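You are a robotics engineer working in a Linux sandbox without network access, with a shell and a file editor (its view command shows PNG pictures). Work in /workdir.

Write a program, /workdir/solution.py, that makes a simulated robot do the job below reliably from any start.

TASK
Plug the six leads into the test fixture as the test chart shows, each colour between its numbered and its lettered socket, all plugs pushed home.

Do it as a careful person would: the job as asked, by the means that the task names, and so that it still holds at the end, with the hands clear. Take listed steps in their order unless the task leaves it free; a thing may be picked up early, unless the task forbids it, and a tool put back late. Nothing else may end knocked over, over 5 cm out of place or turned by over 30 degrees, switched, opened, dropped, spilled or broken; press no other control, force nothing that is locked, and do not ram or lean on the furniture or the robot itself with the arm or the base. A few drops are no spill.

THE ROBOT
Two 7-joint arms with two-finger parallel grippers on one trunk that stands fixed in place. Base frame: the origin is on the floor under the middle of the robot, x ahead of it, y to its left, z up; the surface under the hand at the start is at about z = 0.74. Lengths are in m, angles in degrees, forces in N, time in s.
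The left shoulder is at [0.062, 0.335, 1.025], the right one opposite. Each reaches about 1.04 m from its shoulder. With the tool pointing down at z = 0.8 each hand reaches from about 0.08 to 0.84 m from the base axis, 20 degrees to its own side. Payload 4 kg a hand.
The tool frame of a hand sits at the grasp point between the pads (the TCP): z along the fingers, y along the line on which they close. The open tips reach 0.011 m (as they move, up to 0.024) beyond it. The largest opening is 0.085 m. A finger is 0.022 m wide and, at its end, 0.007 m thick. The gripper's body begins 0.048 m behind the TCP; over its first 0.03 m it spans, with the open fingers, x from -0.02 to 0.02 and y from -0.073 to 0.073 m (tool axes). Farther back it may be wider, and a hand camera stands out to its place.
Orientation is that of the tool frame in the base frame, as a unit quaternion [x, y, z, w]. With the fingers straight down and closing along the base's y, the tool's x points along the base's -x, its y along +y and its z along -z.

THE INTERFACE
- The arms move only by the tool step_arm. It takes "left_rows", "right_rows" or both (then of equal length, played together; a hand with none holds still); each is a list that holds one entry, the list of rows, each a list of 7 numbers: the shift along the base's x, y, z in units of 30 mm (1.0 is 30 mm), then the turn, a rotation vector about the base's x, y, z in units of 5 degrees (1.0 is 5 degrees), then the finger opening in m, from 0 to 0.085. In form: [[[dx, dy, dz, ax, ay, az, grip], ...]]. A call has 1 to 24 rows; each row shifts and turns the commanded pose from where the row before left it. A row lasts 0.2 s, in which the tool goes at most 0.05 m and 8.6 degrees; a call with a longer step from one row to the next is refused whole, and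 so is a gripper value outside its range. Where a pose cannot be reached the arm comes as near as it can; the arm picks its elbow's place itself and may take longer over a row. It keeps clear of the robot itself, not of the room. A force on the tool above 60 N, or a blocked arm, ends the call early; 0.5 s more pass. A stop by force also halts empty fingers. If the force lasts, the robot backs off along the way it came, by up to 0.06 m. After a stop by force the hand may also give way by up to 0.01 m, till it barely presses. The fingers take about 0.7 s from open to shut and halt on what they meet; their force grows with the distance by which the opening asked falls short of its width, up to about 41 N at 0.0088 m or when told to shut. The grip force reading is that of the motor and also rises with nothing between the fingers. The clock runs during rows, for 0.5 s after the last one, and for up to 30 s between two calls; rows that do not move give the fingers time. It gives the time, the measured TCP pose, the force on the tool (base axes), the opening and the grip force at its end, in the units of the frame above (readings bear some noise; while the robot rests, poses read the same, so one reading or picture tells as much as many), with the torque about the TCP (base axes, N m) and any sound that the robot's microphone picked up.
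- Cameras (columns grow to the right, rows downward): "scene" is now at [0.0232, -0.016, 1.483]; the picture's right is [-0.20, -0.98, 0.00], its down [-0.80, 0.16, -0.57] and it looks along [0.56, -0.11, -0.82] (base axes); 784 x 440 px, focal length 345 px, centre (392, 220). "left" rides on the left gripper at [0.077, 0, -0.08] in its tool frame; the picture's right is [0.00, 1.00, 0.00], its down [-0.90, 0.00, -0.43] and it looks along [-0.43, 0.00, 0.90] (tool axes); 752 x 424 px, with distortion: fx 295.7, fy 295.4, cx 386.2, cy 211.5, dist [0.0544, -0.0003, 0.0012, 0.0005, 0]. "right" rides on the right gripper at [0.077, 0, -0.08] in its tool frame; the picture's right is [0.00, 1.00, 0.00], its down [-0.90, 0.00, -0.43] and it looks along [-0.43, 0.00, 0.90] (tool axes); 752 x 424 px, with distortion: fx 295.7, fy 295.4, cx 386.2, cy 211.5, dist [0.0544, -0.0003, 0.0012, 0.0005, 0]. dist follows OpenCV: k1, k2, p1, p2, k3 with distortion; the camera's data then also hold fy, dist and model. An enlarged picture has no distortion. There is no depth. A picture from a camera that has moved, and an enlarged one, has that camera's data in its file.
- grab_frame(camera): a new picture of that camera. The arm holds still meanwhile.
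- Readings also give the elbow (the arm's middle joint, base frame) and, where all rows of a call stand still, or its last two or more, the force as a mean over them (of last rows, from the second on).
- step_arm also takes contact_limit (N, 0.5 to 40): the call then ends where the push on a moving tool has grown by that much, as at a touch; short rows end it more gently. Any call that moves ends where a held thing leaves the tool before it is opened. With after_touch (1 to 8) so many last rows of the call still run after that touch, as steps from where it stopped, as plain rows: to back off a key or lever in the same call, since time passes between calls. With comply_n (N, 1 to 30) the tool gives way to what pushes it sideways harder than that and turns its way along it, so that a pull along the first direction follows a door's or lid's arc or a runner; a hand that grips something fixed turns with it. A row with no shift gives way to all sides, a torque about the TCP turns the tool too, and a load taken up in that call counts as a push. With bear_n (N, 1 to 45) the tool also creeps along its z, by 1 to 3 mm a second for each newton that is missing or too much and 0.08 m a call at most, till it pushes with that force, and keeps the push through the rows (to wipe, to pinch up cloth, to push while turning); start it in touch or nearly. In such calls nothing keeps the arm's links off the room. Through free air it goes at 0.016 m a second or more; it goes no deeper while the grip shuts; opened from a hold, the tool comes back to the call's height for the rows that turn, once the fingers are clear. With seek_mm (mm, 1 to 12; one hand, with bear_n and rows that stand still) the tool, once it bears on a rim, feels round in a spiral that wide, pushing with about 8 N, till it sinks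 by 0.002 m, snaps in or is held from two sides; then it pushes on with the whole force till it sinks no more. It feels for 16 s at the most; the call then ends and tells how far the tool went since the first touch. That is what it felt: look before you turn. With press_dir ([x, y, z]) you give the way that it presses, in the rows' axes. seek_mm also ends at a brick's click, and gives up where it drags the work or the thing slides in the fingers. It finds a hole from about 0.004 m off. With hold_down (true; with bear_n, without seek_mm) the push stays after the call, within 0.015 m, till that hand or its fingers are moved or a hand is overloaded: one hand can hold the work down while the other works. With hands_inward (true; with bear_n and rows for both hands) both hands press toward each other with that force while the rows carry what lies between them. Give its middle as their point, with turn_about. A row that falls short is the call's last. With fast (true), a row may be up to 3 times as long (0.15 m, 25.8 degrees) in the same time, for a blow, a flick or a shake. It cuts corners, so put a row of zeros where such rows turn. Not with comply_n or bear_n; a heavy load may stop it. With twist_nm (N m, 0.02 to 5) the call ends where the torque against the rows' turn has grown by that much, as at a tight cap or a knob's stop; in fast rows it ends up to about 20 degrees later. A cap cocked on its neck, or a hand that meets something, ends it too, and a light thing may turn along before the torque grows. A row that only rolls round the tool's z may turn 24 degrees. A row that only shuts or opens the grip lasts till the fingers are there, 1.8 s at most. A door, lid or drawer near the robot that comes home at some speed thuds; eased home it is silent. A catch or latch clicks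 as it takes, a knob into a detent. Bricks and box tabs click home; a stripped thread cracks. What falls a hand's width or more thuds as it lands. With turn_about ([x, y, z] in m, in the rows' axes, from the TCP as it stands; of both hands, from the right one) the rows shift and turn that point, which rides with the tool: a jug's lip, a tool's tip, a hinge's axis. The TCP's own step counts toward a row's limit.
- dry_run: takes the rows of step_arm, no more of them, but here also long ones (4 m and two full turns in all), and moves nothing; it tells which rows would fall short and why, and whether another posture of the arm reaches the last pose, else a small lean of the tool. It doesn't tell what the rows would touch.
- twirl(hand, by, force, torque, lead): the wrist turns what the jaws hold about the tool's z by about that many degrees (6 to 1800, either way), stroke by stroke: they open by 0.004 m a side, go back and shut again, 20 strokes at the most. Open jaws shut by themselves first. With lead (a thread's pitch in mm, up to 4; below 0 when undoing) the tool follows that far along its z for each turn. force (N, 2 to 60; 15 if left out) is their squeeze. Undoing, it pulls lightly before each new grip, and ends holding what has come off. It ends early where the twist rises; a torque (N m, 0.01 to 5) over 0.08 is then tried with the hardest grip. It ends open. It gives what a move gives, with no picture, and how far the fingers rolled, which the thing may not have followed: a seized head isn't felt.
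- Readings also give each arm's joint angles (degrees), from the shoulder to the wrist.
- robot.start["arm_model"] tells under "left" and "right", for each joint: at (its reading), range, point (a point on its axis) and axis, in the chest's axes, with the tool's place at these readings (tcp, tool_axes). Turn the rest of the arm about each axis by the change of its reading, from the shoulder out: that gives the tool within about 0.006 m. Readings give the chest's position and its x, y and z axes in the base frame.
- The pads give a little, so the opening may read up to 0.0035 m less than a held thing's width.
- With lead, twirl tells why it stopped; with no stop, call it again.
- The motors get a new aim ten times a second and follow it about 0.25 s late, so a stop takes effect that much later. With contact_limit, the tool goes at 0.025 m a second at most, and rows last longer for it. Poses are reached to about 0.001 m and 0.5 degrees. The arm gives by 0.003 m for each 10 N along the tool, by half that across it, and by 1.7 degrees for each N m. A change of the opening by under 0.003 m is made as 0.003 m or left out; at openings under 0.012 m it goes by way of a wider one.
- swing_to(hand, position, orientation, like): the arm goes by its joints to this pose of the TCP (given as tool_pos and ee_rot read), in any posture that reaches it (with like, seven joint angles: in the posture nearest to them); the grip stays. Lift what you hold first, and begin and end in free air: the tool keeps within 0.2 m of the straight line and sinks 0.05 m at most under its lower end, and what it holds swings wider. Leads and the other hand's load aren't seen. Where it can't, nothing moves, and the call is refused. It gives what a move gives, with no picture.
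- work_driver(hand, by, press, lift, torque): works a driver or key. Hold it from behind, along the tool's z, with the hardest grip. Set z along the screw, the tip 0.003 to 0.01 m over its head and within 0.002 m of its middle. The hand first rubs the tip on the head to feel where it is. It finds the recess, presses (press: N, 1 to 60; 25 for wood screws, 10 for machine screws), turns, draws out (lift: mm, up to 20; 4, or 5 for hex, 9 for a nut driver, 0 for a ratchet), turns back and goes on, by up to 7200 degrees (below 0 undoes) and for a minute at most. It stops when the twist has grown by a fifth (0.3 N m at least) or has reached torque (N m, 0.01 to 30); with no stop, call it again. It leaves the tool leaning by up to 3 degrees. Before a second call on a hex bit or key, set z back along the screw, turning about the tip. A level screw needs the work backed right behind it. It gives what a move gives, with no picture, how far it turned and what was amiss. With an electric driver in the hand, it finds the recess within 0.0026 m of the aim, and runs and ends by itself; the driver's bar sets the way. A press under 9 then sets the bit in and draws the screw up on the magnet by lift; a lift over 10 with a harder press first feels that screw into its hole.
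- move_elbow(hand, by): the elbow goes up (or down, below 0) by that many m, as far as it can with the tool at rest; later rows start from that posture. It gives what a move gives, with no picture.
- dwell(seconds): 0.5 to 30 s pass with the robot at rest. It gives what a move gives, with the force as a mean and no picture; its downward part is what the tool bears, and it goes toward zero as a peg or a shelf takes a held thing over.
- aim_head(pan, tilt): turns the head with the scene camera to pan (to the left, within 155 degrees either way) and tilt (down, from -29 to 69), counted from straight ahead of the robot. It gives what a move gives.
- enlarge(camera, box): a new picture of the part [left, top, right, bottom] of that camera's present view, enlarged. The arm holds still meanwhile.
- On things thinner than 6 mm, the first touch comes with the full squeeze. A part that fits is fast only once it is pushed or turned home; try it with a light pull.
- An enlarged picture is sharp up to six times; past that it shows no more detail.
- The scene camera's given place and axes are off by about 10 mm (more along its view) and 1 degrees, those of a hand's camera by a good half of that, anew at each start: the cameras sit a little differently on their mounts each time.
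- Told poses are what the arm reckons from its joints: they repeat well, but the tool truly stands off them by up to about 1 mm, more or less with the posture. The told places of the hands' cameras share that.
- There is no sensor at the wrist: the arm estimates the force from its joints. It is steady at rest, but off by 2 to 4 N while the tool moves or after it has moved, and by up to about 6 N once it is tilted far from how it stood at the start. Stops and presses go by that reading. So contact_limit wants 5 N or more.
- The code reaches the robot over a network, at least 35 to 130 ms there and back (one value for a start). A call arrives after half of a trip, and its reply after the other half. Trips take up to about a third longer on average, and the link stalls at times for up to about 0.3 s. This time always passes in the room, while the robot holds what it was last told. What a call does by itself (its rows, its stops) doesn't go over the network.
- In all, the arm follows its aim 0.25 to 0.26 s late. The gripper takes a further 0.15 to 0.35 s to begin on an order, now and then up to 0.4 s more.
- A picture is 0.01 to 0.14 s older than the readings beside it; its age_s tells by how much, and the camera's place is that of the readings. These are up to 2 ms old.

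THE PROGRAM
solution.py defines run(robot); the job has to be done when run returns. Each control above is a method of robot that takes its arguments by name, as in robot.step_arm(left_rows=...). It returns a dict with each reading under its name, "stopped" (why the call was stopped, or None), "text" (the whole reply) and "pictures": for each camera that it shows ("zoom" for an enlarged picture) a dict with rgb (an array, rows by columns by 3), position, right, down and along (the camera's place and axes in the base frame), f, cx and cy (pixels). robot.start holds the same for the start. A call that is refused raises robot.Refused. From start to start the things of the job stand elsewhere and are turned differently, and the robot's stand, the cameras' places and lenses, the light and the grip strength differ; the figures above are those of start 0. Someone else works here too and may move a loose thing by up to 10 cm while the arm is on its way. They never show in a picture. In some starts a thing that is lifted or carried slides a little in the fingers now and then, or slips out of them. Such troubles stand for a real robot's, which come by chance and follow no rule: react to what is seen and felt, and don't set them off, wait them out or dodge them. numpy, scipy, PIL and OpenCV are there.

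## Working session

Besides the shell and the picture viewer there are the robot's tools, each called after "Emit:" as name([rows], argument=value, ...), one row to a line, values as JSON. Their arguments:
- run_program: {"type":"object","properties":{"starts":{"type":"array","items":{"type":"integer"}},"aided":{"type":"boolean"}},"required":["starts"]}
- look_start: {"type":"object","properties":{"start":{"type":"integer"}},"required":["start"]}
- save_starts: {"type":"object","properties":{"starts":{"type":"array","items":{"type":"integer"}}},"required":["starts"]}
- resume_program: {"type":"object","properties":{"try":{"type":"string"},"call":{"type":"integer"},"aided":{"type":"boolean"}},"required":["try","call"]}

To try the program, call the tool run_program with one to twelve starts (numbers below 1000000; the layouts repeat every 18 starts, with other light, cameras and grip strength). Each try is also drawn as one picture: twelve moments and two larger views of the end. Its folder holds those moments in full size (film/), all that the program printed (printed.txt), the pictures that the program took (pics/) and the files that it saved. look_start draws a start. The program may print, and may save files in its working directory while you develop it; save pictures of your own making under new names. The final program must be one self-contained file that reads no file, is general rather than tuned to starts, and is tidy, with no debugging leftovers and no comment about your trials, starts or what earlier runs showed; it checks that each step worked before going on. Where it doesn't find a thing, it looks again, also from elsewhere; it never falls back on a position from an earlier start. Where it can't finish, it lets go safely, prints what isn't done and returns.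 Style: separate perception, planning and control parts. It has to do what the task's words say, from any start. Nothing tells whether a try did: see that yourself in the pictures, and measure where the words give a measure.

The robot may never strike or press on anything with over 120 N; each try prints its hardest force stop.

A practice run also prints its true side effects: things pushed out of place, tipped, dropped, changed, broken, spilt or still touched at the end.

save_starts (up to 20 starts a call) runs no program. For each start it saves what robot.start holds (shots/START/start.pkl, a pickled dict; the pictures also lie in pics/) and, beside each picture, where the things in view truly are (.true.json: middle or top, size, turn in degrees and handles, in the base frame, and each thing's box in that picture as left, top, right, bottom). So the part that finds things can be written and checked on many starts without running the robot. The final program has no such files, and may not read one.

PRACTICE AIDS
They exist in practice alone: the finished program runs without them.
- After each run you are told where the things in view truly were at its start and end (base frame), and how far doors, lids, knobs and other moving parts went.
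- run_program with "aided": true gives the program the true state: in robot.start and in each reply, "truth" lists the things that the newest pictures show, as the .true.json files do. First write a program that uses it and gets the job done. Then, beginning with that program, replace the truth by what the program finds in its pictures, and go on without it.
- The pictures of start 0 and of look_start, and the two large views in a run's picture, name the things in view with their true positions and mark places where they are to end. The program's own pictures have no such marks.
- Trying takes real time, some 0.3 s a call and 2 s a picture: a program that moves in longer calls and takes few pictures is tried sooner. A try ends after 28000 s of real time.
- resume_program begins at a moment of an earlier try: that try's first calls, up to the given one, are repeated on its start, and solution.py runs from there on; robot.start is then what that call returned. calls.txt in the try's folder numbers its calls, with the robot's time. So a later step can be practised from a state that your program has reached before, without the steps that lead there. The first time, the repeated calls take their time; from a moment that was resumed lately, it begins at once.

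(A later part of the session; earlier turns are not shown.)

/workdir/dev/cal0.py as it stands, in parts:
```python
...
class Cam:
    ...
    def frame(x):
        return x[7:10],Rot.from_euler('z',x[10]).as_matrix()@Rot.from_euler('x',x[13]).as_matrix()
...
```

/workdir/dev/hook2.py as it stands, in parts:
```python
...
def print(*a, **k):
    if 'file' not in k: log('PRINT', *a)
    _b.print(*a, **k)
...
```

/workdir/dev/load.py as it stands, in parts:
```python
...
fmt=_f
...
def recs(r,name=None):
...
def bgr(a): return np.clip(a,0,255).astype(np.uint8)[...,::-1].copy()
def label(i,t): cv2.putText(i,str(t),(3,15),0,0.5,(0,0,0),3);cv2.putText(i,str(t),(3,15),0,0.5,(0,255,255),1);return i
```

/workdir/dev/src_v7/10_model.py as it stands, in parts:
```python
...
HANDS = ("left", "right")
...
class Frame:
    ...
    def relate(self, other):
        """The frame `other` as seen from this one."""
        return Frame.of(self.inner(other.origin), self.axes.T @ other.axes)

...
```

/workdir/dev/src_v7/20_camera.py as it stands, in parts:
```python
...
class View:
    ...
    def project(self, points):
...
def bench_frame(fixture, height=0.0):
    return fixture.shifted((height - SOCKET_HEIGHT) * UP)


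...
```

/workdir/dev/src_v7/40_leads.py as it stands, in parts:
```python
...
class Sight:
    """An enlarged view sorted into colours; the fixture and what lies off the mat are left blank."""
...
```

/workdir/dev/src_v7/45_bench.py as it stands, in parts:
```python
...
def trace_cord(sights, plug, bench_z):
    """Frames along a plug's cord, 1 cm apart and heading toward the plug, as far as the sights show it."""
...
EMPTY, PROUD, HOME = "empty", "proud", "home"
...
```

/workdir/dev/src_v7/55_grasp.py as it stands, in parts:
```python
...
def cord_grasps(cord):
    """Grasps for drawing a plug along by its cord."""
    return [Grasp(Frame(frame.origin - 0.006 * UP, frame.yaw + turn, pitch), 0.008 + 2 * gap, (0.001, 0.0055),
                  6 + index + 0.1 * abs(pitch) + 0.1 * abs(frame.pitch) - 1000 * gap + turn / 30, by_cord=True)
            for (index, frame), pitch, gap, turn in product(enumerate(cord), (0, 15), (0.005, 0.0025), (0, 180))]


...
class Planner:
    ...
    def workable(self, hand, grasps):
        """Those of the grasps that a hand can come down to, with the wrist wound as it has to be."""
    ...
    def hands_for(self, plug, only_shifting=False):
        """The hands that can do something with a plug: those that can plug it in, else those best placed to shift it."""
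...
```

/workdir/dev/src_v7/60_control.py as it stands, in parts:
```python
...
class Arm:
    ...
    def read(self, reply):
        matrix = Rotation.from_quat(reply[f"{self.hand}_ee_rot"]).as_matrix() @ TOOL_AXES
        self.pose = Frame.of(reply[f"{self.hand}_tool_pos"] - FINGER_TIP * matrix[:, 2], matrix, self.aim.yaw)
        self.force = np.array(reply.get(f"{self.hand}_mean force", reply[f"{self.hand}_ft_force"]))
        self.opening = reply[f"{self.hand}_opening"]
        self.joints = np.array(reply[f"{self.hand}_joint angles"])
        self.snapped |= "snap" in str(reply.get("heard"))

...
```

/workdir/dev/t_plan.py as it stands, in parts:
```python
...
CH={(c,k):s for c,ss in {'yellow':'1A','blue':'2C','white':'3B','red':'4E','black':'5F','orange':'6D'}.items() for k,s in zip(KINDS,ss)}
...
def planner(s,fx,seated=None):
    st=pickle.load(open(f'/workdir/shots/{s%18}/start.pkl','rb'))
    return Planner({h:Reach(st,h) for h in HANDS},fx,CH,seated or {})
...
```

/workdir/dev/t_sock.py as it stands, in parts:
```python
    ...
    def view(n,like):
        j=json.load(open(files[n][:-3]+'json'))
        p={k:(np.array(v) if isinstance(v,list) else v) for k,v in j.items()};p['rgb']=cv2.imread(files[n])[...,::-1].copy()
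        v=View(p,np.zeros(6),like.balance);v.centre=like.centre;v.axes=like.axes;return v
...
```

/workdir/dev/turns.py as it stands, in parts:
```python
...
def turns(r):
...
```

```bash
cd /workdir && cat src/70_job.py
```

```text
# ======================================================================================
# Control: one hand at work
# ======================================================================================

SET_IN_FORCE, PUSH_FORCE = 16.0, {TWO_PIN: 31.0, BARREL: 25.0}
PUSHES = [(0.8, 0, 0), (1, 0, 0), (1, 0, 0.001), (1, 0, -0.001), (1.1, 0.001, 0), (1.1, -0.001, 0)]  # strength, y, z


class Hand:
    """An arm with its camera. `fixture` is where this arm, with its own small errors, finds the fixture."""

    def __init__(self, robot, name):
        self.name, self.arm, self.reach = name, Arm(robot, name), Reach(robot.start, name)
        self.camera = Camera(robot, name, self.arm)
        self.fixture = None

    def park(self):
        self.arm.swing(park_pose(self.name), PARK_POSTURE)

    def retire(self):
        self.arm.try_move(park_pose(self.name), step=0.046, turn=8.4)
        self.park()

    def calibrate(self, fixture):
        for _ in range(3):
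            pictures = []
            for pose in calibration_poses(self.reach, fixture):
                self.arm.try_move(pose)
                self.arm.hold_still(1)
                pictures.append(self.camera.look().picture)
            mount, found, error = calibrate(pictures, fixture, [0.015, 0.015, 0.003, 1.5])
            if error < 1.5:
                self.camera.mount, self.fixture = mount, found
                self.camera.balance = colour_balance(View(pictures[0], mount), found)
                return
            fixture = fixture.shifted(np.array([-0.02, 0.0, 0.01]))
        raise Setback(f"the {self.name} camera does not make out the sockets")

    def sight(self, point, half, mat_edge=-np.inf):
        return Sight(self.camera.look_at(point + box_part((-half, half), (-half, half), (0,))), self.fixture, mat_edge)

    def scan(self, mat_edge):
        """Sights of this hand's side of the bench."""
        sights = []
        for x, y in ((-0.09, 0.45), (-0.09, 0.25), (-0.09, 0.05), (-0.26, 0.05), (-0.26, 0.25), (-0.26, 0.45)):
            target = bench_frame(self.fixture).outer([x, self.reach.side * y, 0])
            for pose in close_look_poses(self.reach, self.fixture, target)[-1:]:
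                self.arm.try_move(pose)
                self.arm.hold_still(1)
                sights.append(self.sight(target, 0.12, mat_edge))
        return sights

    def inspect(self, plug, kinds):
        """Looks at a plug from close by: which of these kinds it is, where exactly it lies, and what lies round it."""
        sights = []
        middle = plug.frame.outer([-0.015, 0, 0])
        for pose in close_look_poses(self.reach, self.fixture, middle, turn_along(self.reach, self.fixture, plug)):
            self.arm.try_move(pose)
            self.arm.hold_still(1)
            sights.append(self.sight(middle, 0.075))
        bench_z = bench_frame(self.fixture).origin[2]
        plug = measure_plug(sights, plug, kinds, bench_z) if len(sights) > 1 else None
        if plug is None:
            raise Setback("it was not seen from close by")
        return plug, find_clutter(sights, plug, bench_z)

    def approach(self, grasp, above):
        """Brings the open fingers to just over a grasp."""
        arm = self.arm
        arm.set_grip(grasp.opening)
        path = [replace(above, origin=np.r_[above.origin[:2], max(above.origin[2], arm.aim.origin[2])]), above]
        if not arm.can_follow(*path, grasp.landing, grasp.pose):
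            raise Setback("the arm cannot follow the way to it")
        arm.move(*path)
        arm.lower_to(grasp.landing.shifted((0.02 - grasp.entry[2]) * UP))
        if any(grasp.entry):
            arm.move(grasp.landing, grasp.pose.shifted(grasp.entry[2] * UP), step=0.005, contact_limit=TOUCH)

    def grip(self, grasp):
        self.arm.set_grip(0.0)
        opening = self.arm.opening
        if not grasp.widths[0] < opening < grasp.widths[1]:
            self.arm.set_grip(grasp.opening)
            raise Setback(f"the fingers shut to {1000 * opening:.1f} mm")

    def take(self, plug, grasp):
        """Grips a plug that lies under the fingers. Gives the plug as it sits in the hand's frame."""
        doubt = LYING_DOUBT * [1, 1, 1, 1, 0.01, 0.01]
        if not (grasp.by_cord or confirm_plug(self.sight(plug.frame.origin, 0.03), plug, doubt, 0.003)):
            raise Setback("it has moved")
        self.arm.lower_to(grasp.pose)
        held = as_held(plug, self.arm.pose)
        self.grip(grasp)
        return held

    def carry(self, *poses):
        """Moves gently; makes sure that a held plug stays in the fingers and that no cord is pulled taut."""
        opening = self.arm.opening
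        for _ in range(2):
            arrived = self.arm.gets_to(*poses, step=0.025, turn=7.0, contact_limit=TOUCH)
            if self.arm.opening < opening - 0.003:
                raise Setback("it slipped in the fingers")
            if arrived:
                return
            self.give_slack()
        raise Setback(f"something holds the {self.name} hand back")

    def give_slack(self):
        """Moves toward the middle of the sockets, which slackens any plugged-in cord that clings to a finger."""
        way = (np.array([-0.07, 0.0, 0.0]) - self.fixture.inner(self.arm.pose.origin)) * (1, 1, 0)
        if way[0] > 0.01:
            way *= min(1.0, 0.05 / np.linalg.norm(way))
            self.arm.try_move(self.arm.pose.shifted(self.fixture.axes @ way), step=0.012, contact_limit=TOUCH)

    def look_at_held(self, held):
        expected = replace(held, frame=self.arm.pose.carry(held.frame))
        return self.sight(expected.frame.outer([-0.004, 0, 0]), 0.035), expected

    def check_held(self, held, strict):
        """Looks how a plug sits in the fingers. Only its place to the side can be measured finely."""
        sight, expected = self.look_at_held(held)
        seen = confirm_plug(sight, expected, HELD_DOUBT, 0.004)
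        if seen:
            aside = np.clip(expected.frame.inner(seen.frame.origin)[1], -0.0015, 0.0015)
            return replace(held, frame=held.frame.shifted(aside * held.frame.axes[:, 1]))
        if strict:
            raise Setback("it does not sit in the fingers as it was taken")
        return held

    def lay_down(self, pose, opening):
        if self.arm.aim.origin[2] > pose.origin[2] + 0.03:
            self.arm.try_move(pose.shifted(0.02 * UP), step=0.02)
        self.arm.try_move(pose.shifted(0.001 * UP), step=0.005, contact_limit=TOUCH)
        self.arm.set_grip(opening)

    def plug_in(self, held, seat):
        """Sets a held plug into its socket, pushes, and lets go. Tells whether it snapped home."""
        arm, ahead = self.arm, self.fixture.axes[:, 0]
        home = self.fixture.carry(seat).carry(held.frame.inverse)
        mouth = home.shifted(-PIN_LENGTH[held.kind] * ahead)

        def entered(depth):
            return arm.snapped or (arm.pose.origin - mouth.origin) @ ahead > depth

        self.carry(mouth.shifted(0.035 * UP - 0.007 * ahead), mouth.shifted(-0.007 * ahead))
        off = arm.aim.origin - arm.pose.origin
        arm.snapped, arm.idle_force = False, arm.force
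        arm.try_move(mouth.shifted(0.008 * ahead + off * ramp(np.abs(off), 0.0004, 0.001)), step=0.003)
        arm.push(ahead, home, SET_IN_FORCE)
        lines = [home]
        if not entered(0.3 * PIN_LENGTH[held.kind]):
            arm.ease_off(ahead)
            arm.hold_still(6, bear_n=14, seek_mm=5, press_dir=ahead.tolist())
            arm.aim = arm.pose
            aside = self.fixture.axes @ (self.fixture.axes.T @ (arm.pose.origin - home.origin) * (0, 1, 1))
            lines.append(home.shifted(aside))
            if not entered(0.0023) and np.linalg.norm(aside) > 0.003:
                raise Setback("it did not find the socket")
            if not arm.snapped:
                arm.try_move(arm.pose.shifted(-aside), step=0.002)
        for line in lines:
            if not arm.snapped and not entered(PIN_LENGTH[held.kind] + 0.002):
                self.push_home(line, PUSH_FORCE[held.kind])
        arm.ease_off(ahead)
        if not entered(0.0023):
            raise Setback("it did not go into the socket")
        arm.set_grip(BODY_WIDTH[held.kind] + 0.01)
        return arm.snapped

    def push_home(self, home, force):
        """Pushes until the plug snaps or slides in the fingers. Each new push allows for how the arm gave way sideways."""
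        arm, ahead = self.arm, self.fixture.axes[:, 0]
        furthest = home.shifted(0.003 * ahead)
        for count, (strength, y, z) in enumerate(PUSHES):
            if count:
                give = self.fixture.axes.T @ (arm.pose.origin - arm.aim.origin)
                depth = (arm.pose.origin - home.origin) @ ahead
                offset = np.r_[depth, np.clip((y, z) - give[1:], -0.0024, 0.0024)]
                arm.try_move(home.shifted(self.fixture.axes @ offset), step=0.006)
            arm.push(ahead, furthest, strength * force)
            if arm.snapped or (furthest.origin - arm.pose.origin) @ ahead <= 0:
                break
        arm.ease_off(ahead)

    def press_home(self, grasp, force):
        """Grips a plug that stands proud of its socket, and pushes. Tells whether it snapped home."""
        arm = self.arm
        arm.lower_to(grasp.pose)
        arm.snapped, arm.idle_force = False, arm.force
        self.grip(grasp)
        self.push_home(grasp.pose.shifted((HOME_X - PROUD_X + 0.001) * self.fixture.axes[:, 0] + DROOP * UP), force)
        return arm.snapped


# ======================================================================================
# The job
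# ======================================================================================

MOST_TURNS, MOST_SETBACKS = 70, 20
TIP_OVER = 42.0  # by how much a plug that stands on its edge is rolled before it is let go


class Job:
    def __init__(self, robot):
        self.robot = robot
        self.hands = {name: Hand(robot, name) for name in HANDS}
        self.head = Camera(robot, "scene")
        self.fixture = self.planner = self.mat_edge = self.unused_face = self.at_work = self.just_freed = None
        self.seated, self.setbacks, self.shifts, self.tried, self.mirages = {}, Counter(), Counter(), defaultdict(list), []

    def prepare(self):
        for hand in self.hands.values():
            hand.park()
        self.locate_fixture()
        for hand in self.hands.values():
            hand.calibrate(self.fixture)
            self.fixture = hand.fixture
            hand.retire()
        found = [hand.fixture for hand in self.hands.values()]
        self.fixture = Frame(np.mean([frame.origin for frame in found], axis=0), np.mean([frame.yaw for frame in found]))
        chart = self.look_at_chart()
        self.locate_fixture()
        self.mat_edge = find_mat_edge(self.bench_sight((-0.5, -0.1), (-0.4, 0.4)), self.fixture)
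        self.unused_face = self.face_view()
        self.planner = Planner({name: hand.reach for name, hand in self.hands.items()}, self.fixture, chart, self.seated)

    def locate_fixture(self):
        """Finds the fixture with the head camera and takes that camera's bearings on it."""
        for y in (0.0, 0.3, -0.3):
            rough = self.fixture or find_fixture(self.head.turn_to(np.array([0.6, y, ROUGH_BENCH_Z])))
            if rough is None:
                continue
            self.head.turn_to(rough.outer([-0.1, y / 3, 0]))
            view = self.head.look_at(rough.outer(box_part((0,), (-0.38, 0.38), (-0.06, 0.06))))
            doubt = [0.0005, 0.0005, 0.0005, 0.1] if self.fixture else [0.03, 0.03, 0.003, 3.0]
            mount, fixture, error = calibrate([view.picture], rough, doubt)
            if error < 1.5:
                self.head.mount, self.fixture = mount, fixture
                self.head.balance = colour_balance(View(view.picture, mount), fixture)
                return
        raise Setback("the test fixture was not found")

    def look_at_chart(self):
        for y, half in ((0.0, 0.38), (0.0, 0.28), (0.2, 0.3), (-0.2, 0.3), (0.0, 0.5)):
            self.head.turn_to(self.fixture.outer([0.22, y, 0.2]))
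            with suppress(Setback):
                return read_chart(self.head.look_at(self.fixture.outer(box_part((0.22,), (y - half, y + half), (0.0, 0.42)))))
        raise Setback("the test chart could not be read")

    def bench_sight(self, xs, ys):
        view = self.head.look_at(bench_frame(self.fixture).outer(box_part(xs, ys, (0,))))
        return Sight(view, self.fixture, self.mat_edge or -np.inf)

    def face_view(self):
        return self.head.look_at(self.fixture.outer(box_part((0, -0.04), (-0.3, 0.3), (-0.05, 0.05))))

    def check_sockets(self):
        """Looks which plugs are still in their sockets, and which of them stand proud."""
        view = self.face_view()
        for name in list(self.seated):
            state = socket_state(view, self.unused_face, self.fixture, self.planner.chart[name])
            if state == EMPTY:
                del self.seated[name]
            elif state == PROUD and self.setbacks[name] < MOST_SETBACKS:
                self.seated[name] = PROUD

    def survey(self):
        """Finds the loose plugs with the head camera, and with the hands' cameras if that misses one."""
        sights = [self.bench_sight((self.mat_edge - 0.04, 0.01), ys) for ys in ((-0.04, 0.52), (-0.52, 0.04))]
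        layout = Layout(sights, self.fixture, self.mat_edge, set(self.planner.chart) - set(self.seated), self.mirages)
        for hand in self.hands.values():
            if layout.missing:
                self.at_work = hand
                layout.add_plugs(hand.scan(self.mat_edge))
                self.withdraw()
        return layout

    def next_plug(self, layout):
        """The plug to deal with next, and whether it is only to be laid out of its partner's way."""
        def rank(plug):
            return order.trouble(plug.name) + 0.5 * max(self.setbacks[plug.name] - 1, 0) - 1.5 * (plug.name == self.just_freed)

        order = Order(self.planner, layout)
        proud = [self.planner.set_in(name, self.fixture) for name, state in self.seated.items() if state == PROUD]
        hanging = [Plug(*name, frame) for name in layout.missing for frame in layout.overhang(name[0])[:1]]
        loose = sorted(layout.plugs.values(), key=rank)
        plug = next((plug for plug in proud + hanging + loose if self.setbacks[plug.name] < MOST_SETBACKS), None)
        other = layout.plugs.get(plug.partner) if plug in loose else None
        if other and self.attempts(other) < 4 and self.planner.in_the_way(other, layout):
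            return other, True
        return plug, False

    def attempts(self, plug):
        return self.setbacks[plug.name] + self.shifts[plug.name]

    def work(self):
        for _ in range(MOST_TURNS):
            self.check_sockets()
            layout = self.survey()
            plug, aside = self.next_plug(layout)
            if plug is None:
                return
            self.just_freed = None
            try:
                if plug.name in self.seated:
                    self.press_home(plug.name, layout)
                elif plug.name in layout.missing:
                    self.haul_in(plug.name, layout)
                else:
                    self.handle(plug, layout, aside)
                    self.just_freed = None if aside else plug.name
            except (Setback, self.robot.Refused) as setback:
                print(f"{plug.colour} {plug.kind} plug: {setback}")
                self.setbacks[plug.name] += 1
            self.withdraw()

    def choose_hand(self, plug, aside=False):
        """The hand for a plug: the one at work if that will do; after setbacks they take turns."""
        names = self.planner.hands_for(plug, aside)
        if not (self.at_work and self.at_work.name in names):
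            self.withdraw()
            self.at_work = self.hands[names[self.setbacks[plug.name] % len(names)]]
        return self.at_work

    def inspect(self, plug, aside):
        """Looks at a plug from close by, and again with the other hand if that one turns out to suit it better."""
        kinds = [kind for kind in KINDS if (plug.colour, kind) not in self.seated]
        hand = self.choose_hand(plug, aside)
        self.mirages.append(plug)
        plug, clutter = hand.inspect(plug, kinds)
        if any(np.linalg.norm(self.fixture.inner(plug.frame.origin) - self.planner.seat(name).origin) < 0.012 for name in self.seated):
            raise Setback("a seated plug was taken for it")
        self.mirages.pop()
        if self.choose_hand(plug, aside) is not hand:
            plug, clutter = self.at_work.inspect(plug, kinds)
        return self.at_work, plug, clutter

    def handle(self, plug, layout, aside):
        """Plugs a plug in, or else moves it to where that can be done."""
        planner = self.planner
        hand, plug, clutter = self.inspect(plug, aside)
        attempts, tried = self.attempts(plug), self.tried[plug.name]
        plugging = None if aside else planner.freest(hand.name, planner.ways_in(hand.name, plug), clutter, tried)
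        direct = plugging is not None and hindrance(plugging, clutter) < 14 + 6 * attempts and attempts % 5 < 4
        grasp = plugging if direct else planner.freest(hand.name, planner.ways_to_shift(hand.name, plug, clutter), clutter, tried)
        if grasp is None:
            raise Setback("there is no way to take it")
        tried.append(grasp)
        self.setbacks[plug.name] += not direct and self.shifts[plug.name] > 1
        self.shifts[plug.name] += not direct
        only_drawn = grasp.by_cord or (plugging is not None and not direct and attempts % 5 < 3)
        drawn = planner.way_out(hand.name, plug, grasp, clutter, only_drawn)
        hand.approach(grasp, planner.raised(grasp.landing))
        held = hand.take(plug, grasp)
        try:
            hand.carry(grasp.pose.shifted(SKIM_HEIGHT * UP), drawn)
            if not only_drawn:
                hand.carry(planner.raised(drawn))
            if only_drawn or (attempts < 6 and cord_on(*hand.look_at_held(held))):
                hand.lay_down(drawn.shifted(-SKIM_HEIGHT * UP), grasp.opening)
            elif direct:
                if held.on_edge:
                    hand, held, grasp = self.hand_over(hand, held)
                hand.carry(planner.showing_pose(hand.name, plug.name))
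                snapped = hand.plug_in(hand.check_held(held, attempts < 4), planner.seat(plug.name))
                self.seated[plug.name] = HOME if snapped else PROUD
                self.mirages.clear()
        finally:
            if hand.arm.grip == 0:
                self.put_down(hand, held, grasp, layout)
        if self.seated.get(plug.name) == PROUD:
            self.press_home(plug.name, layout)

    def haul_in(self, name, layout):
        """Lifts a plug that hangs over the bench's edge back onto the mat, by its cord."""
        self.setbacks[name] += 1
        hand_name, grasp, path = self.planner.haul(name, layout)
        hand = self.at_work = self.hands[hand_name]
        hand.approach(grasp, self.planner.raised(grasp.pose))
        hand.arm.lower_to(grasp.pose)
        hand.grip(grasp)
        try:
            hand.carry(self.planner.raised(grasp.pose, 0.04), *path)
        finally:
            hand.lay_down(self.planner.raised(hand.arm.aim, 0.015), grasp.opening)

    def hand_over(self, giver, held):
        """Passes a plug that is held on edge to the other hand, in which it lies flat. Gives that hand, plug and grasp."""
        taker = self.hands[OTHER[giver.name]]
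        grasp = self.planner.taking_grasp(taker.name, held.name)
        standby = grasp.pose.shifted(0.1 * grasp.pose.axes[:, 2])
        giver.carry(self.planner.giving_pose(giver.name, held))
        taker.arm.set_grip(grasp.opening)
        leaving = taker
        try:
            taker.arm.move(standby)
            taker.arm.move(grasp.pose, step=0.01, contact_limit=TOUCH)
            offered = giver.arm.pose.carry(held.frame)
            held = as_held(replace(held, frame=replace(offered, roll=0.0)), taker.arm.pose)
            taker.grip(grasp)
            giver.arm.set_grip(giver.arm.opening + 0.008)
            self.at_work, leaving = taker, giver
        finally:
            leaving.arm.try_move(leaving.arm.pose.shifted(0.1 * leaving.arm.pose.axes[:, 2]), step=0.02)
            leaving.retire()
        return taker, held, grasp

    def press_home(self, name, layout):
        """Takes fresh grips on a plug that stands proud and pushes it home, or else takes it out again."""
        del self.seated[name]
        hand = self.choose_hand(self.planner.set_in(name, self.fixture))
        plug = self.planner.set_in(name, hand.fixture)
        grasps = [grasp for choice in (shoulder_grasps, pressing_grasps)
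                  for grasp in list(self.planner.ways_in(hand.name, plug, choice(plug)))[:1]]
        self.seated[name] = PROUD
        if not grasps:
            raise Setback("there is no way to take it")
        for grasp in grasps:
            hand.approach(grasp, self.planner.raised(grasp.pose))
            if hand.press_home(grasp, 1.3 * PUSH_FORCE[plug.kind]):
                self.seated[name] = HOME
                hand.arm.set_grip(grasp.opening)
                return
        del self.seated[name]
        self.put_down(hand, as_held(plug, grasp.pose), grasp, layout)
        raise Setback("it did not snap home")

    def put_down(self, hand, held, grasp, layout):
        arm = hand.arm
        arm.aim = arm.pose
        if self.fixture.inner(arm.pose.origin)[0] > -0.06:
            arm.try_move(arm.pose.shifted(-0.035 * self.fixture.axes[:, 0]), step=0.01)
        if arm.opening > 0.001:
            with suppress(Setback):
                hand.carry(self.planner.raised(arm.aim))
                plug = replace(held, frame=arm.pose.carry(held.frame))
                tip_over = TIP_OVER * (-1) ** self.shifts[plug.name]
                places = self.planner.resting_places(plug, layout, 0.05 * np.clip(self.shifts[plug.name] - 1, 0, 3))
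                pose = self.planner.resting_pose(hand.name, plug, replace(grasp, pose=arm.pose), places, tip_over) or grasp.pose
                hand.carry(self.planner.raised(pose))
                hand.lay_down(pose, grasp.opening + 0.004)
        if arm.grip == 0:
            hand.lay_down(self.planner.raised(arm.aim, 0.015), grasp.opening + 0.004)

    def withdraw(self):
        """Takes the hand at work up and out of the head camera's view."""
        hand, self.at_work = self.at_work, None
        if hand is None:
            return
        arm = hand.arm
        arm.aim = arm.pose
        for _ in range(3):
            if self.planner.bench.inner(arm.pose.origin)[2] < 0.18:
                back = -0.004 * self.fixture.axes[:, 0] * (self.fixture.inner(arm.pose.origin)[0] > -0.08)
                with suppress(Setback):
                    hand.carry(arm.pose.shifted(0.02 * UP + back), self.planner.raised(arm.pose.shifted(4 * back), 0.2))
        hand.retire()


def run(robot):
    job = Job(robot)
    try:
        job.prepare()
        job.work()
    except (Setback, robot.Refused) as setback:
        print(f"Stopped: {setback}")
    left = [f"{colour} {kind}" for colour, kind in product(COLOURS, KINDS) if job.seated.get((colour, kind)) != HOME]
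    print("Not plugged in: " + ", ".join(left) if left else "All twelve plugs are home.")
```

```bash
cd /workdir
cat dev/load.py; cat dev/hook2.py | head -120; cat dev/t_re.py
```

```text
import pickle,sys,glob,time,os
exec(''.join(open(f).read() for f in sorted(glob.glob('/workdir/src/*.py'))))
sys.path.insert(0,'/workdir/dev');from mont import montage
np.set_printoptions(precision=4,suppress=True,linewidth=170)
def _f(fr): return 'None' if fr is None else f"({fr.origin[0]*1000:.1f} {fr.origin[1]*1000:.1f} {fr.origin[2]*1000:.1f} | {fr.yaw:.1f} {fr.pitch:.1f} {fr.roll:.1f})"
fmt=_f
def fp(p): return 'None' if p is None else f"{p.colour} {p.kind} {_f(p.frame)} q{p.quality:.2f}"
class Pic(dict):
    def __missing__(s,k):
        if k!='rgb':raise KeyError(k)
        s['rgb']=cv2.imread(s['file'])[...,::-1].copy();return s['rgb']
def rundir(r): return f'/workdir/runs/{r}'
def recs(r,name=None):
    d=rundir(r);files=sorted((f for f in glob.glob(d+'/pics/*.png') if not os.path.basename(f).startswith('000')),key=lambda f:int(os.path.basename(f).split('_')[0]))
    def un(o):
        if isinstance(o,dict):
            if '__c' in o:
                x=object.__new__(globals()[o['__c']]);x.__dict__.update({k:un(v) for k,v in o.items() if k!='__c'});return x
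            if 'along' in o and 'n' in o: return Pic(o,file=files[o['n']] if o['n']<len(files) else None)
            return {k:un(v) for k,v in o.items()}
        if isinstance(o,(list,tuple,set)):return type(o)(un(v) for v in o)
        return o
    with open(d+'/rec.pkl','rb') as f:
        while True:
            try:n,c,o,t=pickle.load(f)
            except EOFError:return
            if name is None or n==name or n in name.split(','): yield n,c,un(o),{x['name']:x for x in t or []}
def bgr(a): return np.clip(a,0,255).astype(np.uint8)[...,::-1].copy()
def label(i,t): cv2.putText(i,str(t),(3,15),0,0.5,(0,0,0),3);cv2.putText(i,str(t),(3,15),0,0.5,(0,255,255),1);return i
_watch('fit_plug', lambda a, r: f"{len(a[0])} {_p(r)} moved {_f(a[1].frame.relate(r.frame))}" + _tr(r))
_watch('find_clutter')
_watch('measure_plug', lambda a, r: _p(r))
_watch('cord_on', lambda a, r: 'TRAPPED' if r else '-')
_watch('read_chart', lambda a, r: ' '.join(c + s for (c, k), s in r.items()))
def _tr(p):
    t = {x['name']: x for x in _S['truth'] or []}.get(f'{p.colour} {p.kind} plug')
    return '' if t is None else f" TRUE d{np.round((p.frame.origin - t['centre']) * 1000, 1)} yaw {wrap(t['yaw'] + 90):.0f} tilt {t.get('tilt')}"
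def _method(cls, name, say):
    fn = getattr(cls, name)
    def g(*a, **k):
        try: r = fn(*a, **k)
        except Exception as e:
            log(name, 'raised', repr(e)); raise
        s = say(a, r)
        if s: log(name, s)
        return r
    setattr(cls, name, g)
def _lay(a, r):
    record('layout', *a[1:], a[0].plugs)
    miss = set(a[4]) - set(a[0].plugs)
    return ' '.join(f"{p.colour[:3]}{p.kind[0]}({(a[2].inner(p.frame.origin)[0]*1000):.0f},{(a[2].inner(p.frame.origin)[1]*1000):.0f},{p.frame.yaw:.0f},q{p.quality:.1f})" for _, p in sorted(a[0].plugs.items())) + (f' MISSING {miss}' if miss else '')
_method(Layout, '__init__', _lay)
def _ord(a, r):
    o = a[0]; loose = o.loose; out = []
    while loose:
        n = min(loose, key=lambda n: o.trouble(n, loose)); out.append(('k' if n[0] == 'black' else n[0][0]) + n[1][0].upper()); loose = loose - {n}
    return 'ORDER ' + ' '.join(out) + f' {o.remainder(o.loose):.1f}'
_method(Order, '__init__', _ord)
_sp = socket_state
def socket_state(*a):
    r = _sp(*a)
    if r != HOME: log('SOCKET', a[3], r); record('socket_state', a, r)
    return r
_h = Job.handle
def _handle(s, plug, layout, aside):
    log('=====', 'aside' if aside else 'plain', _p(plug)); return _h(s, plug, layout, aside)
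Job.handle = _handle
_t = Hand.take
def _take(s, plug, grasp, *a):
    log('grasp', _f(plug.frame.relate(grasp.pose)), f'open {grasp.opening*1000:.0f} yaw {grasp.pose.yaw:.0f} snag {hindrance(grasp, _S["clutter"]):.0f} entry {np.round(np.array(grasp.entry)*1000)}'); record('grasp', plug, grasp)
    r = _t(s, plug, grasp, *a); log('took', _f(r.frame), f'{s.arm.opening*1000:.1f}'); return r
Hand.take = _take
_method(Hand, 'inspect', lambda a, r: _S.update(clutter=r[1]) or a[0].name)
_method(Planner, 'way_out', lambda a, r: f'{np.round((r.origin-a[3].pose.origin)*1000)} stay={a[5]}')
_method(Planner, 'resting_pose', lambda a, r: _f(r))
_method(Job, 'hand_over', lambda a, r: f'{r[0].name} {_f(r[1].frame)} {r[0].arm.opening*1000:.1f}')
_method(Hand, 'give_slack', lambda a, r: 'SLACK')
_ph = Hand.press_home
def _press_home(s, grasp, strain):
    _S['trace'] = []; _S['home'] = grasp.pose.origin + 0.006 * s.fixture.axes[:, 0]; log('press grasp', _f(s.fixture.relate(grasp.pose)))
    try: return _ph(s, grasp, strain)
    finally: log('press_home', ' '.join(_S.pop('trace')))
Hand.press_home = _press_home
_pi = Hand.plug_in
def _plug_in(s, held, seat):
    _S['trace'] = []; _S['home'] = s.fixture.carry(seat).carry(held.frame.relate(Frame(np.zeros(3)))).origin
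    try: return _pi(s, held, seat)
    finally: log('plug_in', ' '.join(_S.pop('trace')))
Hand.plug_in = _plug_in
def _rd(a, r):
    arm = a[0]
    if 'trace' in _S:
        d = (arm.pose.origin - _S['home']) * 1000
        _S['trace'].append(f"{d[0]:.1f},{d[1]:.1f},{d[2]:.1f}/{-arm.force[0]:.0f}N" + ('*' + str(a[1]['heard']) if a[1].get('heard') else ''))
_method(Arm, 'read', _rd)
import builtins as _b
def print(*a, **k):
    if 'file' not in k: log('PRINT', *a)
    _b.print(*a, **k)
_run = run
def run(robot):
    t = _time.time()
    try: _run(_Spy(robot))
    except Exception:
        log(_tb.format_exc()); raise
    log('real', round(_time.time() - t))
exec(open('/workdir/dev/t_plan.py').read().split("if __name__")[0])
# replan recorded turns with the present code: t_re.py NNN '{start:[turn]}'
import turns as TT
ims=[]
for s,ids in eval(sys.argv[2]).items():
    run=f'{sys.argv[1]}_start{s}';T=TT.turns(run);R=list(recs(run,'find_clutter,layout'))
    for i in ids:
        lo=[r for r in R if r[0]=='layout' and r[1]<=T[i]['call']][-1][2];fx=lo[1]
        (S,p,bz),_,_=[r for r in R if r[0]=='find_clutter' and r[1]>T[i]['call']][0][2]
        S=[Sight(x.view,fx) for x in S];t0=time.time();cl=find_clutter(S,p,bz);t1=time.time()
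        pl=planner(s,fx,{n:HOME for n in CH if n not in lo[3]});h=pl.hands_for(p)[0]
        g0=pl.freest(h,pl.ways_in(h,p),cl,[]);direct=g0 is not None and hindrance(g0,cl)<14
        g=g0 if direct else pl.freest(h,pl.ways_to_shift(h,p,cl),cl,[])
        w=pl.way_out(h,p,g,cl,not direct)
        print(s,i,T[i]['n'],T[i]['f'],direct,g0 and round(hindrance(g0,cl)),fmt(p.frame.relate(g.pose)),round(hindrance(g,cl)),np.round(np.array(g.entry)*1000),'cord z',[round((f.origin[2]-bz)*1000) for f in cl.cord],f'{t1-t0:.1f} {time.time()-t1:.1f}s')
        sh=Sheet.square(Frame(p.frame.outer([-.015,0,0])),0.075,0.15/339);im=bgr(sh.paint(S[0].view)[0])
        cell=lambda q:np.int32(sh.cell(S[0].view.cast(q,sh.frame.origin[2])))
        for c in cell(cl.solids)[::5]: cv2.circle(im,tuple(c),0,(255,255,0),-1)
        for f in cl.cord: cv2.circle(im,tuple(cell(f.origin)),2,(255,0,255),-1)
        for pose,col in ((w,(0,255,0)),(g.landing,(0,0,0)),(g.pose,(255,255,255))):
            for k in (-1,1): cv2.polylines(im,[cv2.convexHull(np.int32(sh.cell(pose.outer(box_part((-.011,.011),(k*g.opening/2,k*(g.opening/2+.007)),(0,))))))],True,col,1)
        ims.append(label(im,f'{s}:{i} '+('direct' if direct else 'shift')+(' low' if 0<g.entry[2]<.01 else '')))
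while len(ims)%5: ims.append(ims[0]*0)
cv2.imwrite('/workdir/dev/b.png',np.vstack([np.hstack(ims[i:i+5]) for i in range(0,len(ims),5)]))
```

```bash
cd /workdir/dev && cat > t_foot.py <<'E'
exec(open('/workdir/dev/t_plan.py').read().split("if __name__")[0])
# close views + traced cord + workable cord grasps: t_foot.py NNN '{start:[turn]}'
import turns as TT
ims=[]
for s,ids in eval(sys.argv[2]).items():
    run=f'{sys.argv[1]}_start{s}';T=TT.turns(run);R=list(recs(run,'find_clutter,layout'))
    for i in ids:
        lo=[r for r in R if r[0]=='layout' and r[1]<=T[i]['call']][-1][2];fx=lo[1]
        (S,p,bz),_,_=[r for r in R if r[0]=='find_clutter' and r[1]>T[i]['call']][0][2]
        S=[Sight(x.view,fx) for x in S];cord=trace_cord(S,p,bz)
        pl=planner(s,fx,{n:HOME for n in CH if n not in lo[3]})
        print(s,i,pl.hands_for(p))
        for f in cord: print('  ',fmt(bench_frame(fx).relate(f)),round(np.linalg.norm(f.origin-p.frame.origin)*1000),[len(list(pl.workable(h,cord_grasps([f])))) for h in HANDS])
        for x in S:
            im=bgr(x.view.picture['rgb'])
            for f in cord: cv2.circle(im,tuple(np.int32(x.view.project(f.origin))),3,(255,0,255),-1)
            ims.append(label(cv2.resize(im,(600,int(600*im.shape[0]/im.shape[1]))),f'{s}:{i}'))
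H=max(i.shape[0] for i in ims);ims=[np.pad(i,((0,H-i.shape[0]),(0,0),(0,0))) for i in ims]
while len(ims)%3: ims.append(ims[0]*0)
cv2.imwrite('/workdir/dev/b.png',np.vstack([np.hstack(ims[i:i+3]) for i in range(0,len(ims),3)]))
E
python3 t_foot.py 025 '{62:[6,17]}'
```

```text
62 6 ['left']
   (-31.4 -51.1 6.6 | 60.6 -0.0 0.0) 33 [0, 0]
   (-36.6 -59.7 6.6 | 58.7 -0.0 0.0) 43 [0, 0]
   (-41.8 -68.2 6.6 | 58.7 3.7 0.0) 53 [0, 0]
   (-47.0 -76.7 5.3 | 58.7 11.0 0.0) 63 [0, 0]
   (-52.0 -85.0 2.7 | 56.5 9.7 -0.0) 73 [0, 0]
   (-57.3 -92.4 2.1 | 51.0 2.1 0.0) 82 [0, 1]
   (-64.0 -99.8 2.1 | 48.1 -0.0 0.0) 92 [0, 2]
   (-70.7 -107.2 2.1 | 48.1 -0.0 0.0) 101 [0, 2]
62 17 ['left']
   (-24.0 -44.9 8.6 | 65.6 -2.5 0.0) 33 [0, 0]
   (-28.1 -54.0 9.0 | 63.9 1.5 0.0) 43 [0, 0]
   (-32.8 -62.8 8.0 | 56.8 5.7 -0.0) 53 [0, 0]
   (-39.0 -70.6 7.0 | 48.9 5.6 0.0) 62 [0, 0]
   (-45.9 -77.8 6.1 | 46.2 5.3 0.0) 72 [0, 0]
   (-52.8 -84.9 5.2 | 40.9 5.3 0.0) 81 [0, 0]
   (-60.9 -90.7 4.2 | 32.4 5.5 0.0) 91 [0, 0]
   (-69.5 -95.6 3.3 | 29.1 5.7 0.0) 99 [0, 2]
```

View /workdir/dev/b.png

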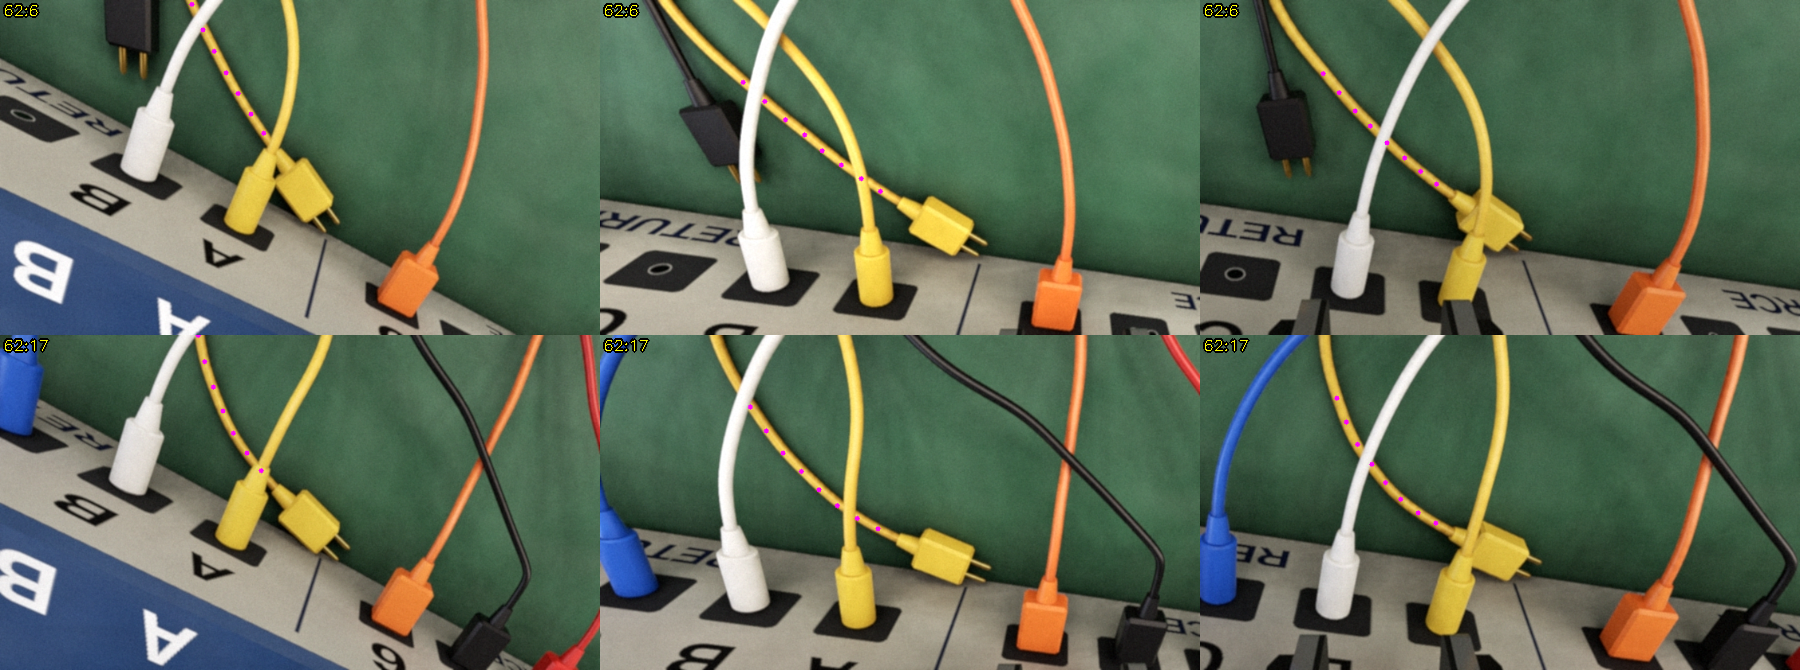

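```bash
cd /workdir && cat src/57_order.py; cat src/50_plan.py
```

```text
# ======================================================================================
# Planning: the order of the plugs
# ======================================================================================

STRAIGHT_OUT = 0.05  # how far a seated plug's cord runs straight from the face


def cord_course(ends, seated, bend):
    """How a cord will run, seen from above: as a V with its tip near `bend`. Gives points along each half."""
    roots = ends - np.outer(seated, (STRAIGHT_OUT, 0))
    half = (roots[0] - roots[1]) / 2 + 1e-6
    focus = np.linalg.norm(half)
    arm = max((CORD_LENGTH - STRAIGHT_OUT * sum(seated)) / 2 + BODY_HALF_LENGTH, focus)
    turn = np.linspace(0, 2 * np.pi, 72, endpoint=False)[:, None]
    tips = roots.mean(0) + (arm * np.cos(turn) * half + np.sqrt(arm ** 2 - focus ** 2) * np.sin(turn) * half[::-1] * (-1, 1)) / focus
    tip = tips[np.argmin(tips[:, 0] if all(seated) else np.linalg.norm(tips - bend, axis=1))]
    return np.array([np.vstack([np.linspace(end, root, 5), np.linspace(root, tip, 30)]) for end, root in zip(ends, roots)])


def least_gap(these, those):
    return np.linalg.norm(these.reshape(-1, 1, 2) - those.reshape(-1, 2), axis=-1).min()


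def cover(place, course):
    """How much a cord hinders the fingers at a place; less so near its socket, where it still hangs high."""
    lying = course[course[..., 0] < -0.09]
    return sum(2.0 * ramp(least_gap(place, part), 0.04, 0.012) for part in (course, lying) if part.size)


class Order:
    """Weighs all orders of the loose plugs by how much the cords would cover and drag one another."""

    def __init__(self, planner, layout):
        plugs = layout.plugs
        self.loose = frozenset(plugs)
        self.sockets = {name: planner.seat(name, 0.0).origin[:2] for name in planner.chart}
        self.places = {name: planner.bench.inner(plug.frame.origin)[:2] for name, plug in plugs.items()}
        self.bends = {name: planner.bench.inner(layout.bend(plug, planner.other_end(plug, layout)))[:2]
                      for name, plug in plugs.items()}
        self.course, self.clash, self.remainder = (cache(part) for part in (self.course, self.clash, self.remainder))

    def course(self, colour, loose):
        """The course of a lead of which the plugs `loose` are still to do."""
        ends = [(colour, kind) for kind in KINDS]
        bend = np.mean([self.bends[name] for name in ends if name in self.bends] or [(0, 0)], axis=0)
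        return cord_course(np.array([(self.places if name in loose else self.sockets)[name] for name in ends]),
                           [name not in loose for name in ends], bend)

    def clash(self, name, own_loose, colour, loose):
        """The trouble that plugging in `name` has with the lead of one colour."""
        place, socket, end = self.places[name], self.sockets[name], KINDS.index(name[1])
        cord, course = self.course(name[0], own_loose)[end], self.course(colour, loose)
        others = [self.places[other] for other in loose if other != name]
        travel, anchored = abs(socket[1] - place[1]), len(own_loose) == 1
        partner = name[0], KINDS[1 - end]
        side = np.sign(self.sockets[partner][1] - socket[1])
        twisted = 0.0 if anchored else ramp((socket[1] - self.places[partner][1]) * side, 0.0, 1.5 * CROSSING)
        if colour == name[0] and anchored:
            return cover(place, course[1 - end]) * ramp((place[1] - self.sockets[partner][1]) * side, 1.5 * CROSSING, 0.0)
        if colour == name[0]:
            return 1.5 * twisted + 5.0 * ramp(np.linalg.norm(socket - others[0]), 0.65 * CORD_LENGTH, 0.85 * CORD_LENGTH)
        crossing = least_gap(cord, course) < 0.008
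        trouble = 0.3 * sum((other[1] - place[1]) * (other[1] - socket[1]) < 0 for other in others)
        trouble += 5.0 * crossing * len(others) * travel
        if loose:
            laid_aside = socket + (-0.56 * CORD_LENGTH, 0.08 * side)  # where the partner is to wait
            trouble += twisted ** 2 * (0.2 + 3.0 * ramp(least_gap(laid_aside, course), 0.08, 0.04))
        if len(loose) < 2:
            trouble += cover(place, course) + crossing * (0.06 + travel) * (2 if anchored else 6)
        if not anchored:
            trouble += 2.0 * sum(least_gap(other, cord) < 0.02 for other in others)
            hooked = ramp(least_gap(self.course(name[0], own_loose), course), 0.05, 0.02)  # draws loose ends together
            trouble += 35.0 * hooked * bool(loose) * max(travel - 0.17, 0.0)
        return trouble

    def trouble(self, name, loose=None):
        """The least trouble with which the loose plugs can be plugged in, beginning with this one."""
        loose = loose or self.loose
        leads = {colour: tuple((colour, kind) for kind in KINDS if (colour, kind) in loose) for colour in COLOURS}
        return sum(self.clash(name, leads[name[0]], *lead) for lead in leads.items()) + self.remainder(loose - {name})

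    def remainder(self, loose):
        return min((self.trouble(name, loose) for name in loose), default=0.0)

# ======================================================================================
# Planning: where the arms can go
# ======================================================================================

CAMERA_PLACE = np.array([-0.078, 0.0, 0.103])  # a hand's camera, in the hand's Frame
CAMERA_SIGHT = np.array([0.43, 0.0, -0.903])
PARK_POSTURE = (-32, 15, 0, 100, 0, 65, 140)


def park_pose(hand):
    return Frame(np.array([0.4, 0.55 * SIDE[hand], 0.98]), 70.0 * SIDE[hand])


class Reach:
    """Which poses one arm can take with its elbow up.

    The last joint's stops lie about where the hand heads straight away from the shoulder, so from
    there a hand can turn nearly all the way round to its own side, but only a little to the other.
    """

    def __init__(self, start, hand):
        model = start["arm_model"][hand]
        shoulder, elbow, wrist = np.array(model["point"])[[1, 3, 5]]
        self.hand, self.side = hand, SIDE[hand]
        self.shoulder = start["chest position"] + shoulder
        self.upper, self.lower = np.linalg.norm(elbow - shoulder), np.linalg.norm(wrist - elbow)
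        self.hand_length = np.linalg.norm(model["tcp"] - wrist) + FINGER_TIP

    def span(self, pose):
        return pose.outer(self.hand_length * UP) - self.shoulder

    def wound(self, pose):
        """The same pose, with its yaw counted as this arm would come to it."""
        middle = bearing(self.span(pose)) + 145.0 * self.side
        return replace(pose, yaw=middle + wrap(pose.yaw - middle))

    def allows(self, *poses, spare=0.008):
        return all(self.allows_one(pose, spare) for pose in poses)

    def allows_one(self, pose, spare):
        span = self.span(pose)
        length = np.linalg.norm(span)
        if not 0.3 < length < self.upper + self.lower - spare or span[0] < 0.14:
            return False
        bend = np.degrees(np.arccos((length ** 2 + self.lower ** 2 - self.upper ** 2) / (2 * length * self.lower)))
        turn = pose.yaw - bearing(span)
        turn += wrap(-bearing(span @ pose.axes) - turn)
        return 4.0 - 0.6 * min(bend, 60.0) <= self.side * turn <= 335.0


def looking_pose(target, distance, yaw, pitch, roll=0.0):
    """The hand pose whose camera looks straight at a target."""
    return Frame(target - axes(yaw, pitch, roll) @ (CAMERA_PLACE + distance * CAMERA_SIGHT), yaw, pitch, roll)


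def calibration_poses(reach, fixture):
    """Poses that show the sockets with the hand turned in many ways."""
    poses = []
    for distance, yaw, pitch, roll in [(0.27, 0, 45, 0), (0.22, 35, 35, 0), (0.21, 15, 25, 20), (0.23, 5, 12, 0),
                                       (0.21, 0, 25, -20), (0.22, -25, 35, 0), (0.19, 0, 42, 0)]:
        choices = (looking_pose(fixture.outer([0, reach.side * y, 0]), distance,
                                fixture.yaw + reach.side * yaw, pitch, reach.side * roll)
                   for y in np.arange(0.04, 0.25, 0.02))
        poses += [pose for pose in choices if reach.allows(pose)][:1]
    return poses


def close_look_poses(reach, fixture, target, turn=0.0):
    """Poses that show a place on the bench from steeply above and from behind it on both sides.

    They are turned round the place by `turn` if there is room for that.
    """
    poses, heading = [], fixture.yaw + turn
    for offset, pitch in [((-0.05, 0.0, 0.24), 3.0), ((-0.11, 0.06, 0.19), 10.0), ((-0.11, -0.06, 0.19), 10.0)]:
        for back, yaw in product(sorted(np.arange(-0.12, 0.13, 0.02), key=abs), (10.0, 30.0)):
            yaw = heading + reach.side * yaw
            camera = target + axes(heading) @ (np.array(offset) + back * np.array([-0.7, 0.7 * reach.side, 0.0]))
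            pose = Frame(camera - axes(yaw, pitch + 100 * back) @ CAMERA_PLACE, yaw, pitch + 100 * back)
            if reach.allows(pose) and not (turn and (fixture.inner(pose.origin)[0] > -0.06 or abs(back) > 0.07)):
                poses.append(pose)
                break
    return close_look_poses(reach, fixture, target) if turn and len(poses) < 3 else poses


def turn_along(reach, fixture, plug):
    """By how much to turn the close looks so that they go along a plug, as the fingers will."""
    turn = (reach.side * (plug.frame.yaw - fixture.yaw) + 45) % 180 - 45
    return reach.side * min(turn - 10, 100) * (turn > 35)
```

```bash
cd /workdir && cat dev/t_plan.py | head -30; cat dev/t_ord2.py
```

```text
exec(open('/workdir/dev/load.py').read())
L=pickle.load(open('/workdir/dev/init.pkl','rb'));P=pickle.load(open('/workdir/dev/initp.pkl','rb'))
CH={(c,k):s for c,ss in {'yellow':'1A','blue':'2C','white':'3B','red':'4E','black':'5F','orange':'6D'}.items() for k,s in zip(KINDS,ss)}
def nm(n): return ('k' if n[0]=='black' else n[0][0])+n[1][0].upper()
def planner(s,fx,seated=None):
    st=pickle.load(open(f'/workdir/shots/{s%18}/start.pkl','rb'))
    return Planner({h:Reach(st,h) for h in HANDS},fx,CH,seated or {})
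if __name__=='__main__':
  for s,(views,fx,e) in sorted(L.items()):
    pl=planner(s,fx);t0=time.time();o=Order(pl,type('L',(),dict(plugs=P[s],bend=lambda s,p,o:p.frame.outer([-.275,0,0])))());loose=o.loose;out=[]
    while loose:
        n=min(loose,key=lambda n:o.trouble(n,loose))
        leads={c:tuple((c,k) for k in KINDS if (c,k) in loose) for c in COLOURS};e_=KINDS.index(n[1])
        d=min([least_gap(o.places[n],o.course(c,l)[1-e_] if c==n[0] else o.course(c,l)) for c,l in leads.items() if len(l)<2]+[1])
        ov=sum(least_gap(o.course(n[0],leads[n[0]])[e_],o.course(c,l))<.008 for c,l in leads.items() if len(l)<2 and c!=n[0])
        ok=any(any(pl.ways_in(h,P[s][n])) for h in HANDS)
        out.append(nm(n)+'^'*ov+(f'({d*1000:.0f})' if d<0.03 else '')+'!'*(not ok));loose=loose-{n}
    print(s,f'{o.remainder(o.loose):.1f}',*out,f'{time.time()-t0:.1f}s')
exec(open('/workdir/dev/t_plan.py').read().split("if __name__")[0])
# orders planned from the first surveys of runs 020/021
f='/workdir/dev/ord2.pkl'
if not os.path.exists(f):
    D={}
    for d in sorted(glob.glob('/workdir/runs/02[01]_*')):
        r=d.split('/')[-1];o=next(recs(r,'layout'))[2];fx=o[1];lay=Layout([Sight(x.view,fx,o[2]) for x in o[0]],fx,o[2],set());lay.plugs=o[4]
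        pl=planner(int(r[9:]),fx)
        D[int(r[9:])]=(fx.origin,fx.yaw,{n:(p.frame.origin,p.frame.yaw,lay.bend(p,pl.other_end(p,lay))) for n,p in o[4].items()})
    pickle.dump(D,open(f,'wb'))
for s,(o,y,ps) in sorted(pickle.load(open(f,'rb')).items(),key=lambda i:i[0]%18):
    pl=planner(s,Frame(o,y));o=Order(pl,type('L',(),dict(plugs={n:Plug(*n,Frame(*p[:2])) for n,p in ps.items()},bend=lambda s,p,o:ps[p.name][2]))());loose=o.loose;out=[]
    while loose:
        n=min(loose,key=lambda n:o.trouble(n,loose));leads={c:tuple((c,k) for k in KINDS if (c,k) in loose) for c in COLOURS}
        d=min([least_gap(o.places[n],o.course(c,l)[1-KINDS.index(n[1])] if c==n[0] else o.course(c,l)) for c,l in leads.items() if len(l)<2]+[1])
        out.append(nm(n)+(f'({d*1000:.0f})' if d<0.025 else ''));loose=loose-{n}
    print(s%18,f'{o.remainder(o.loose):.1f}',*out)
```

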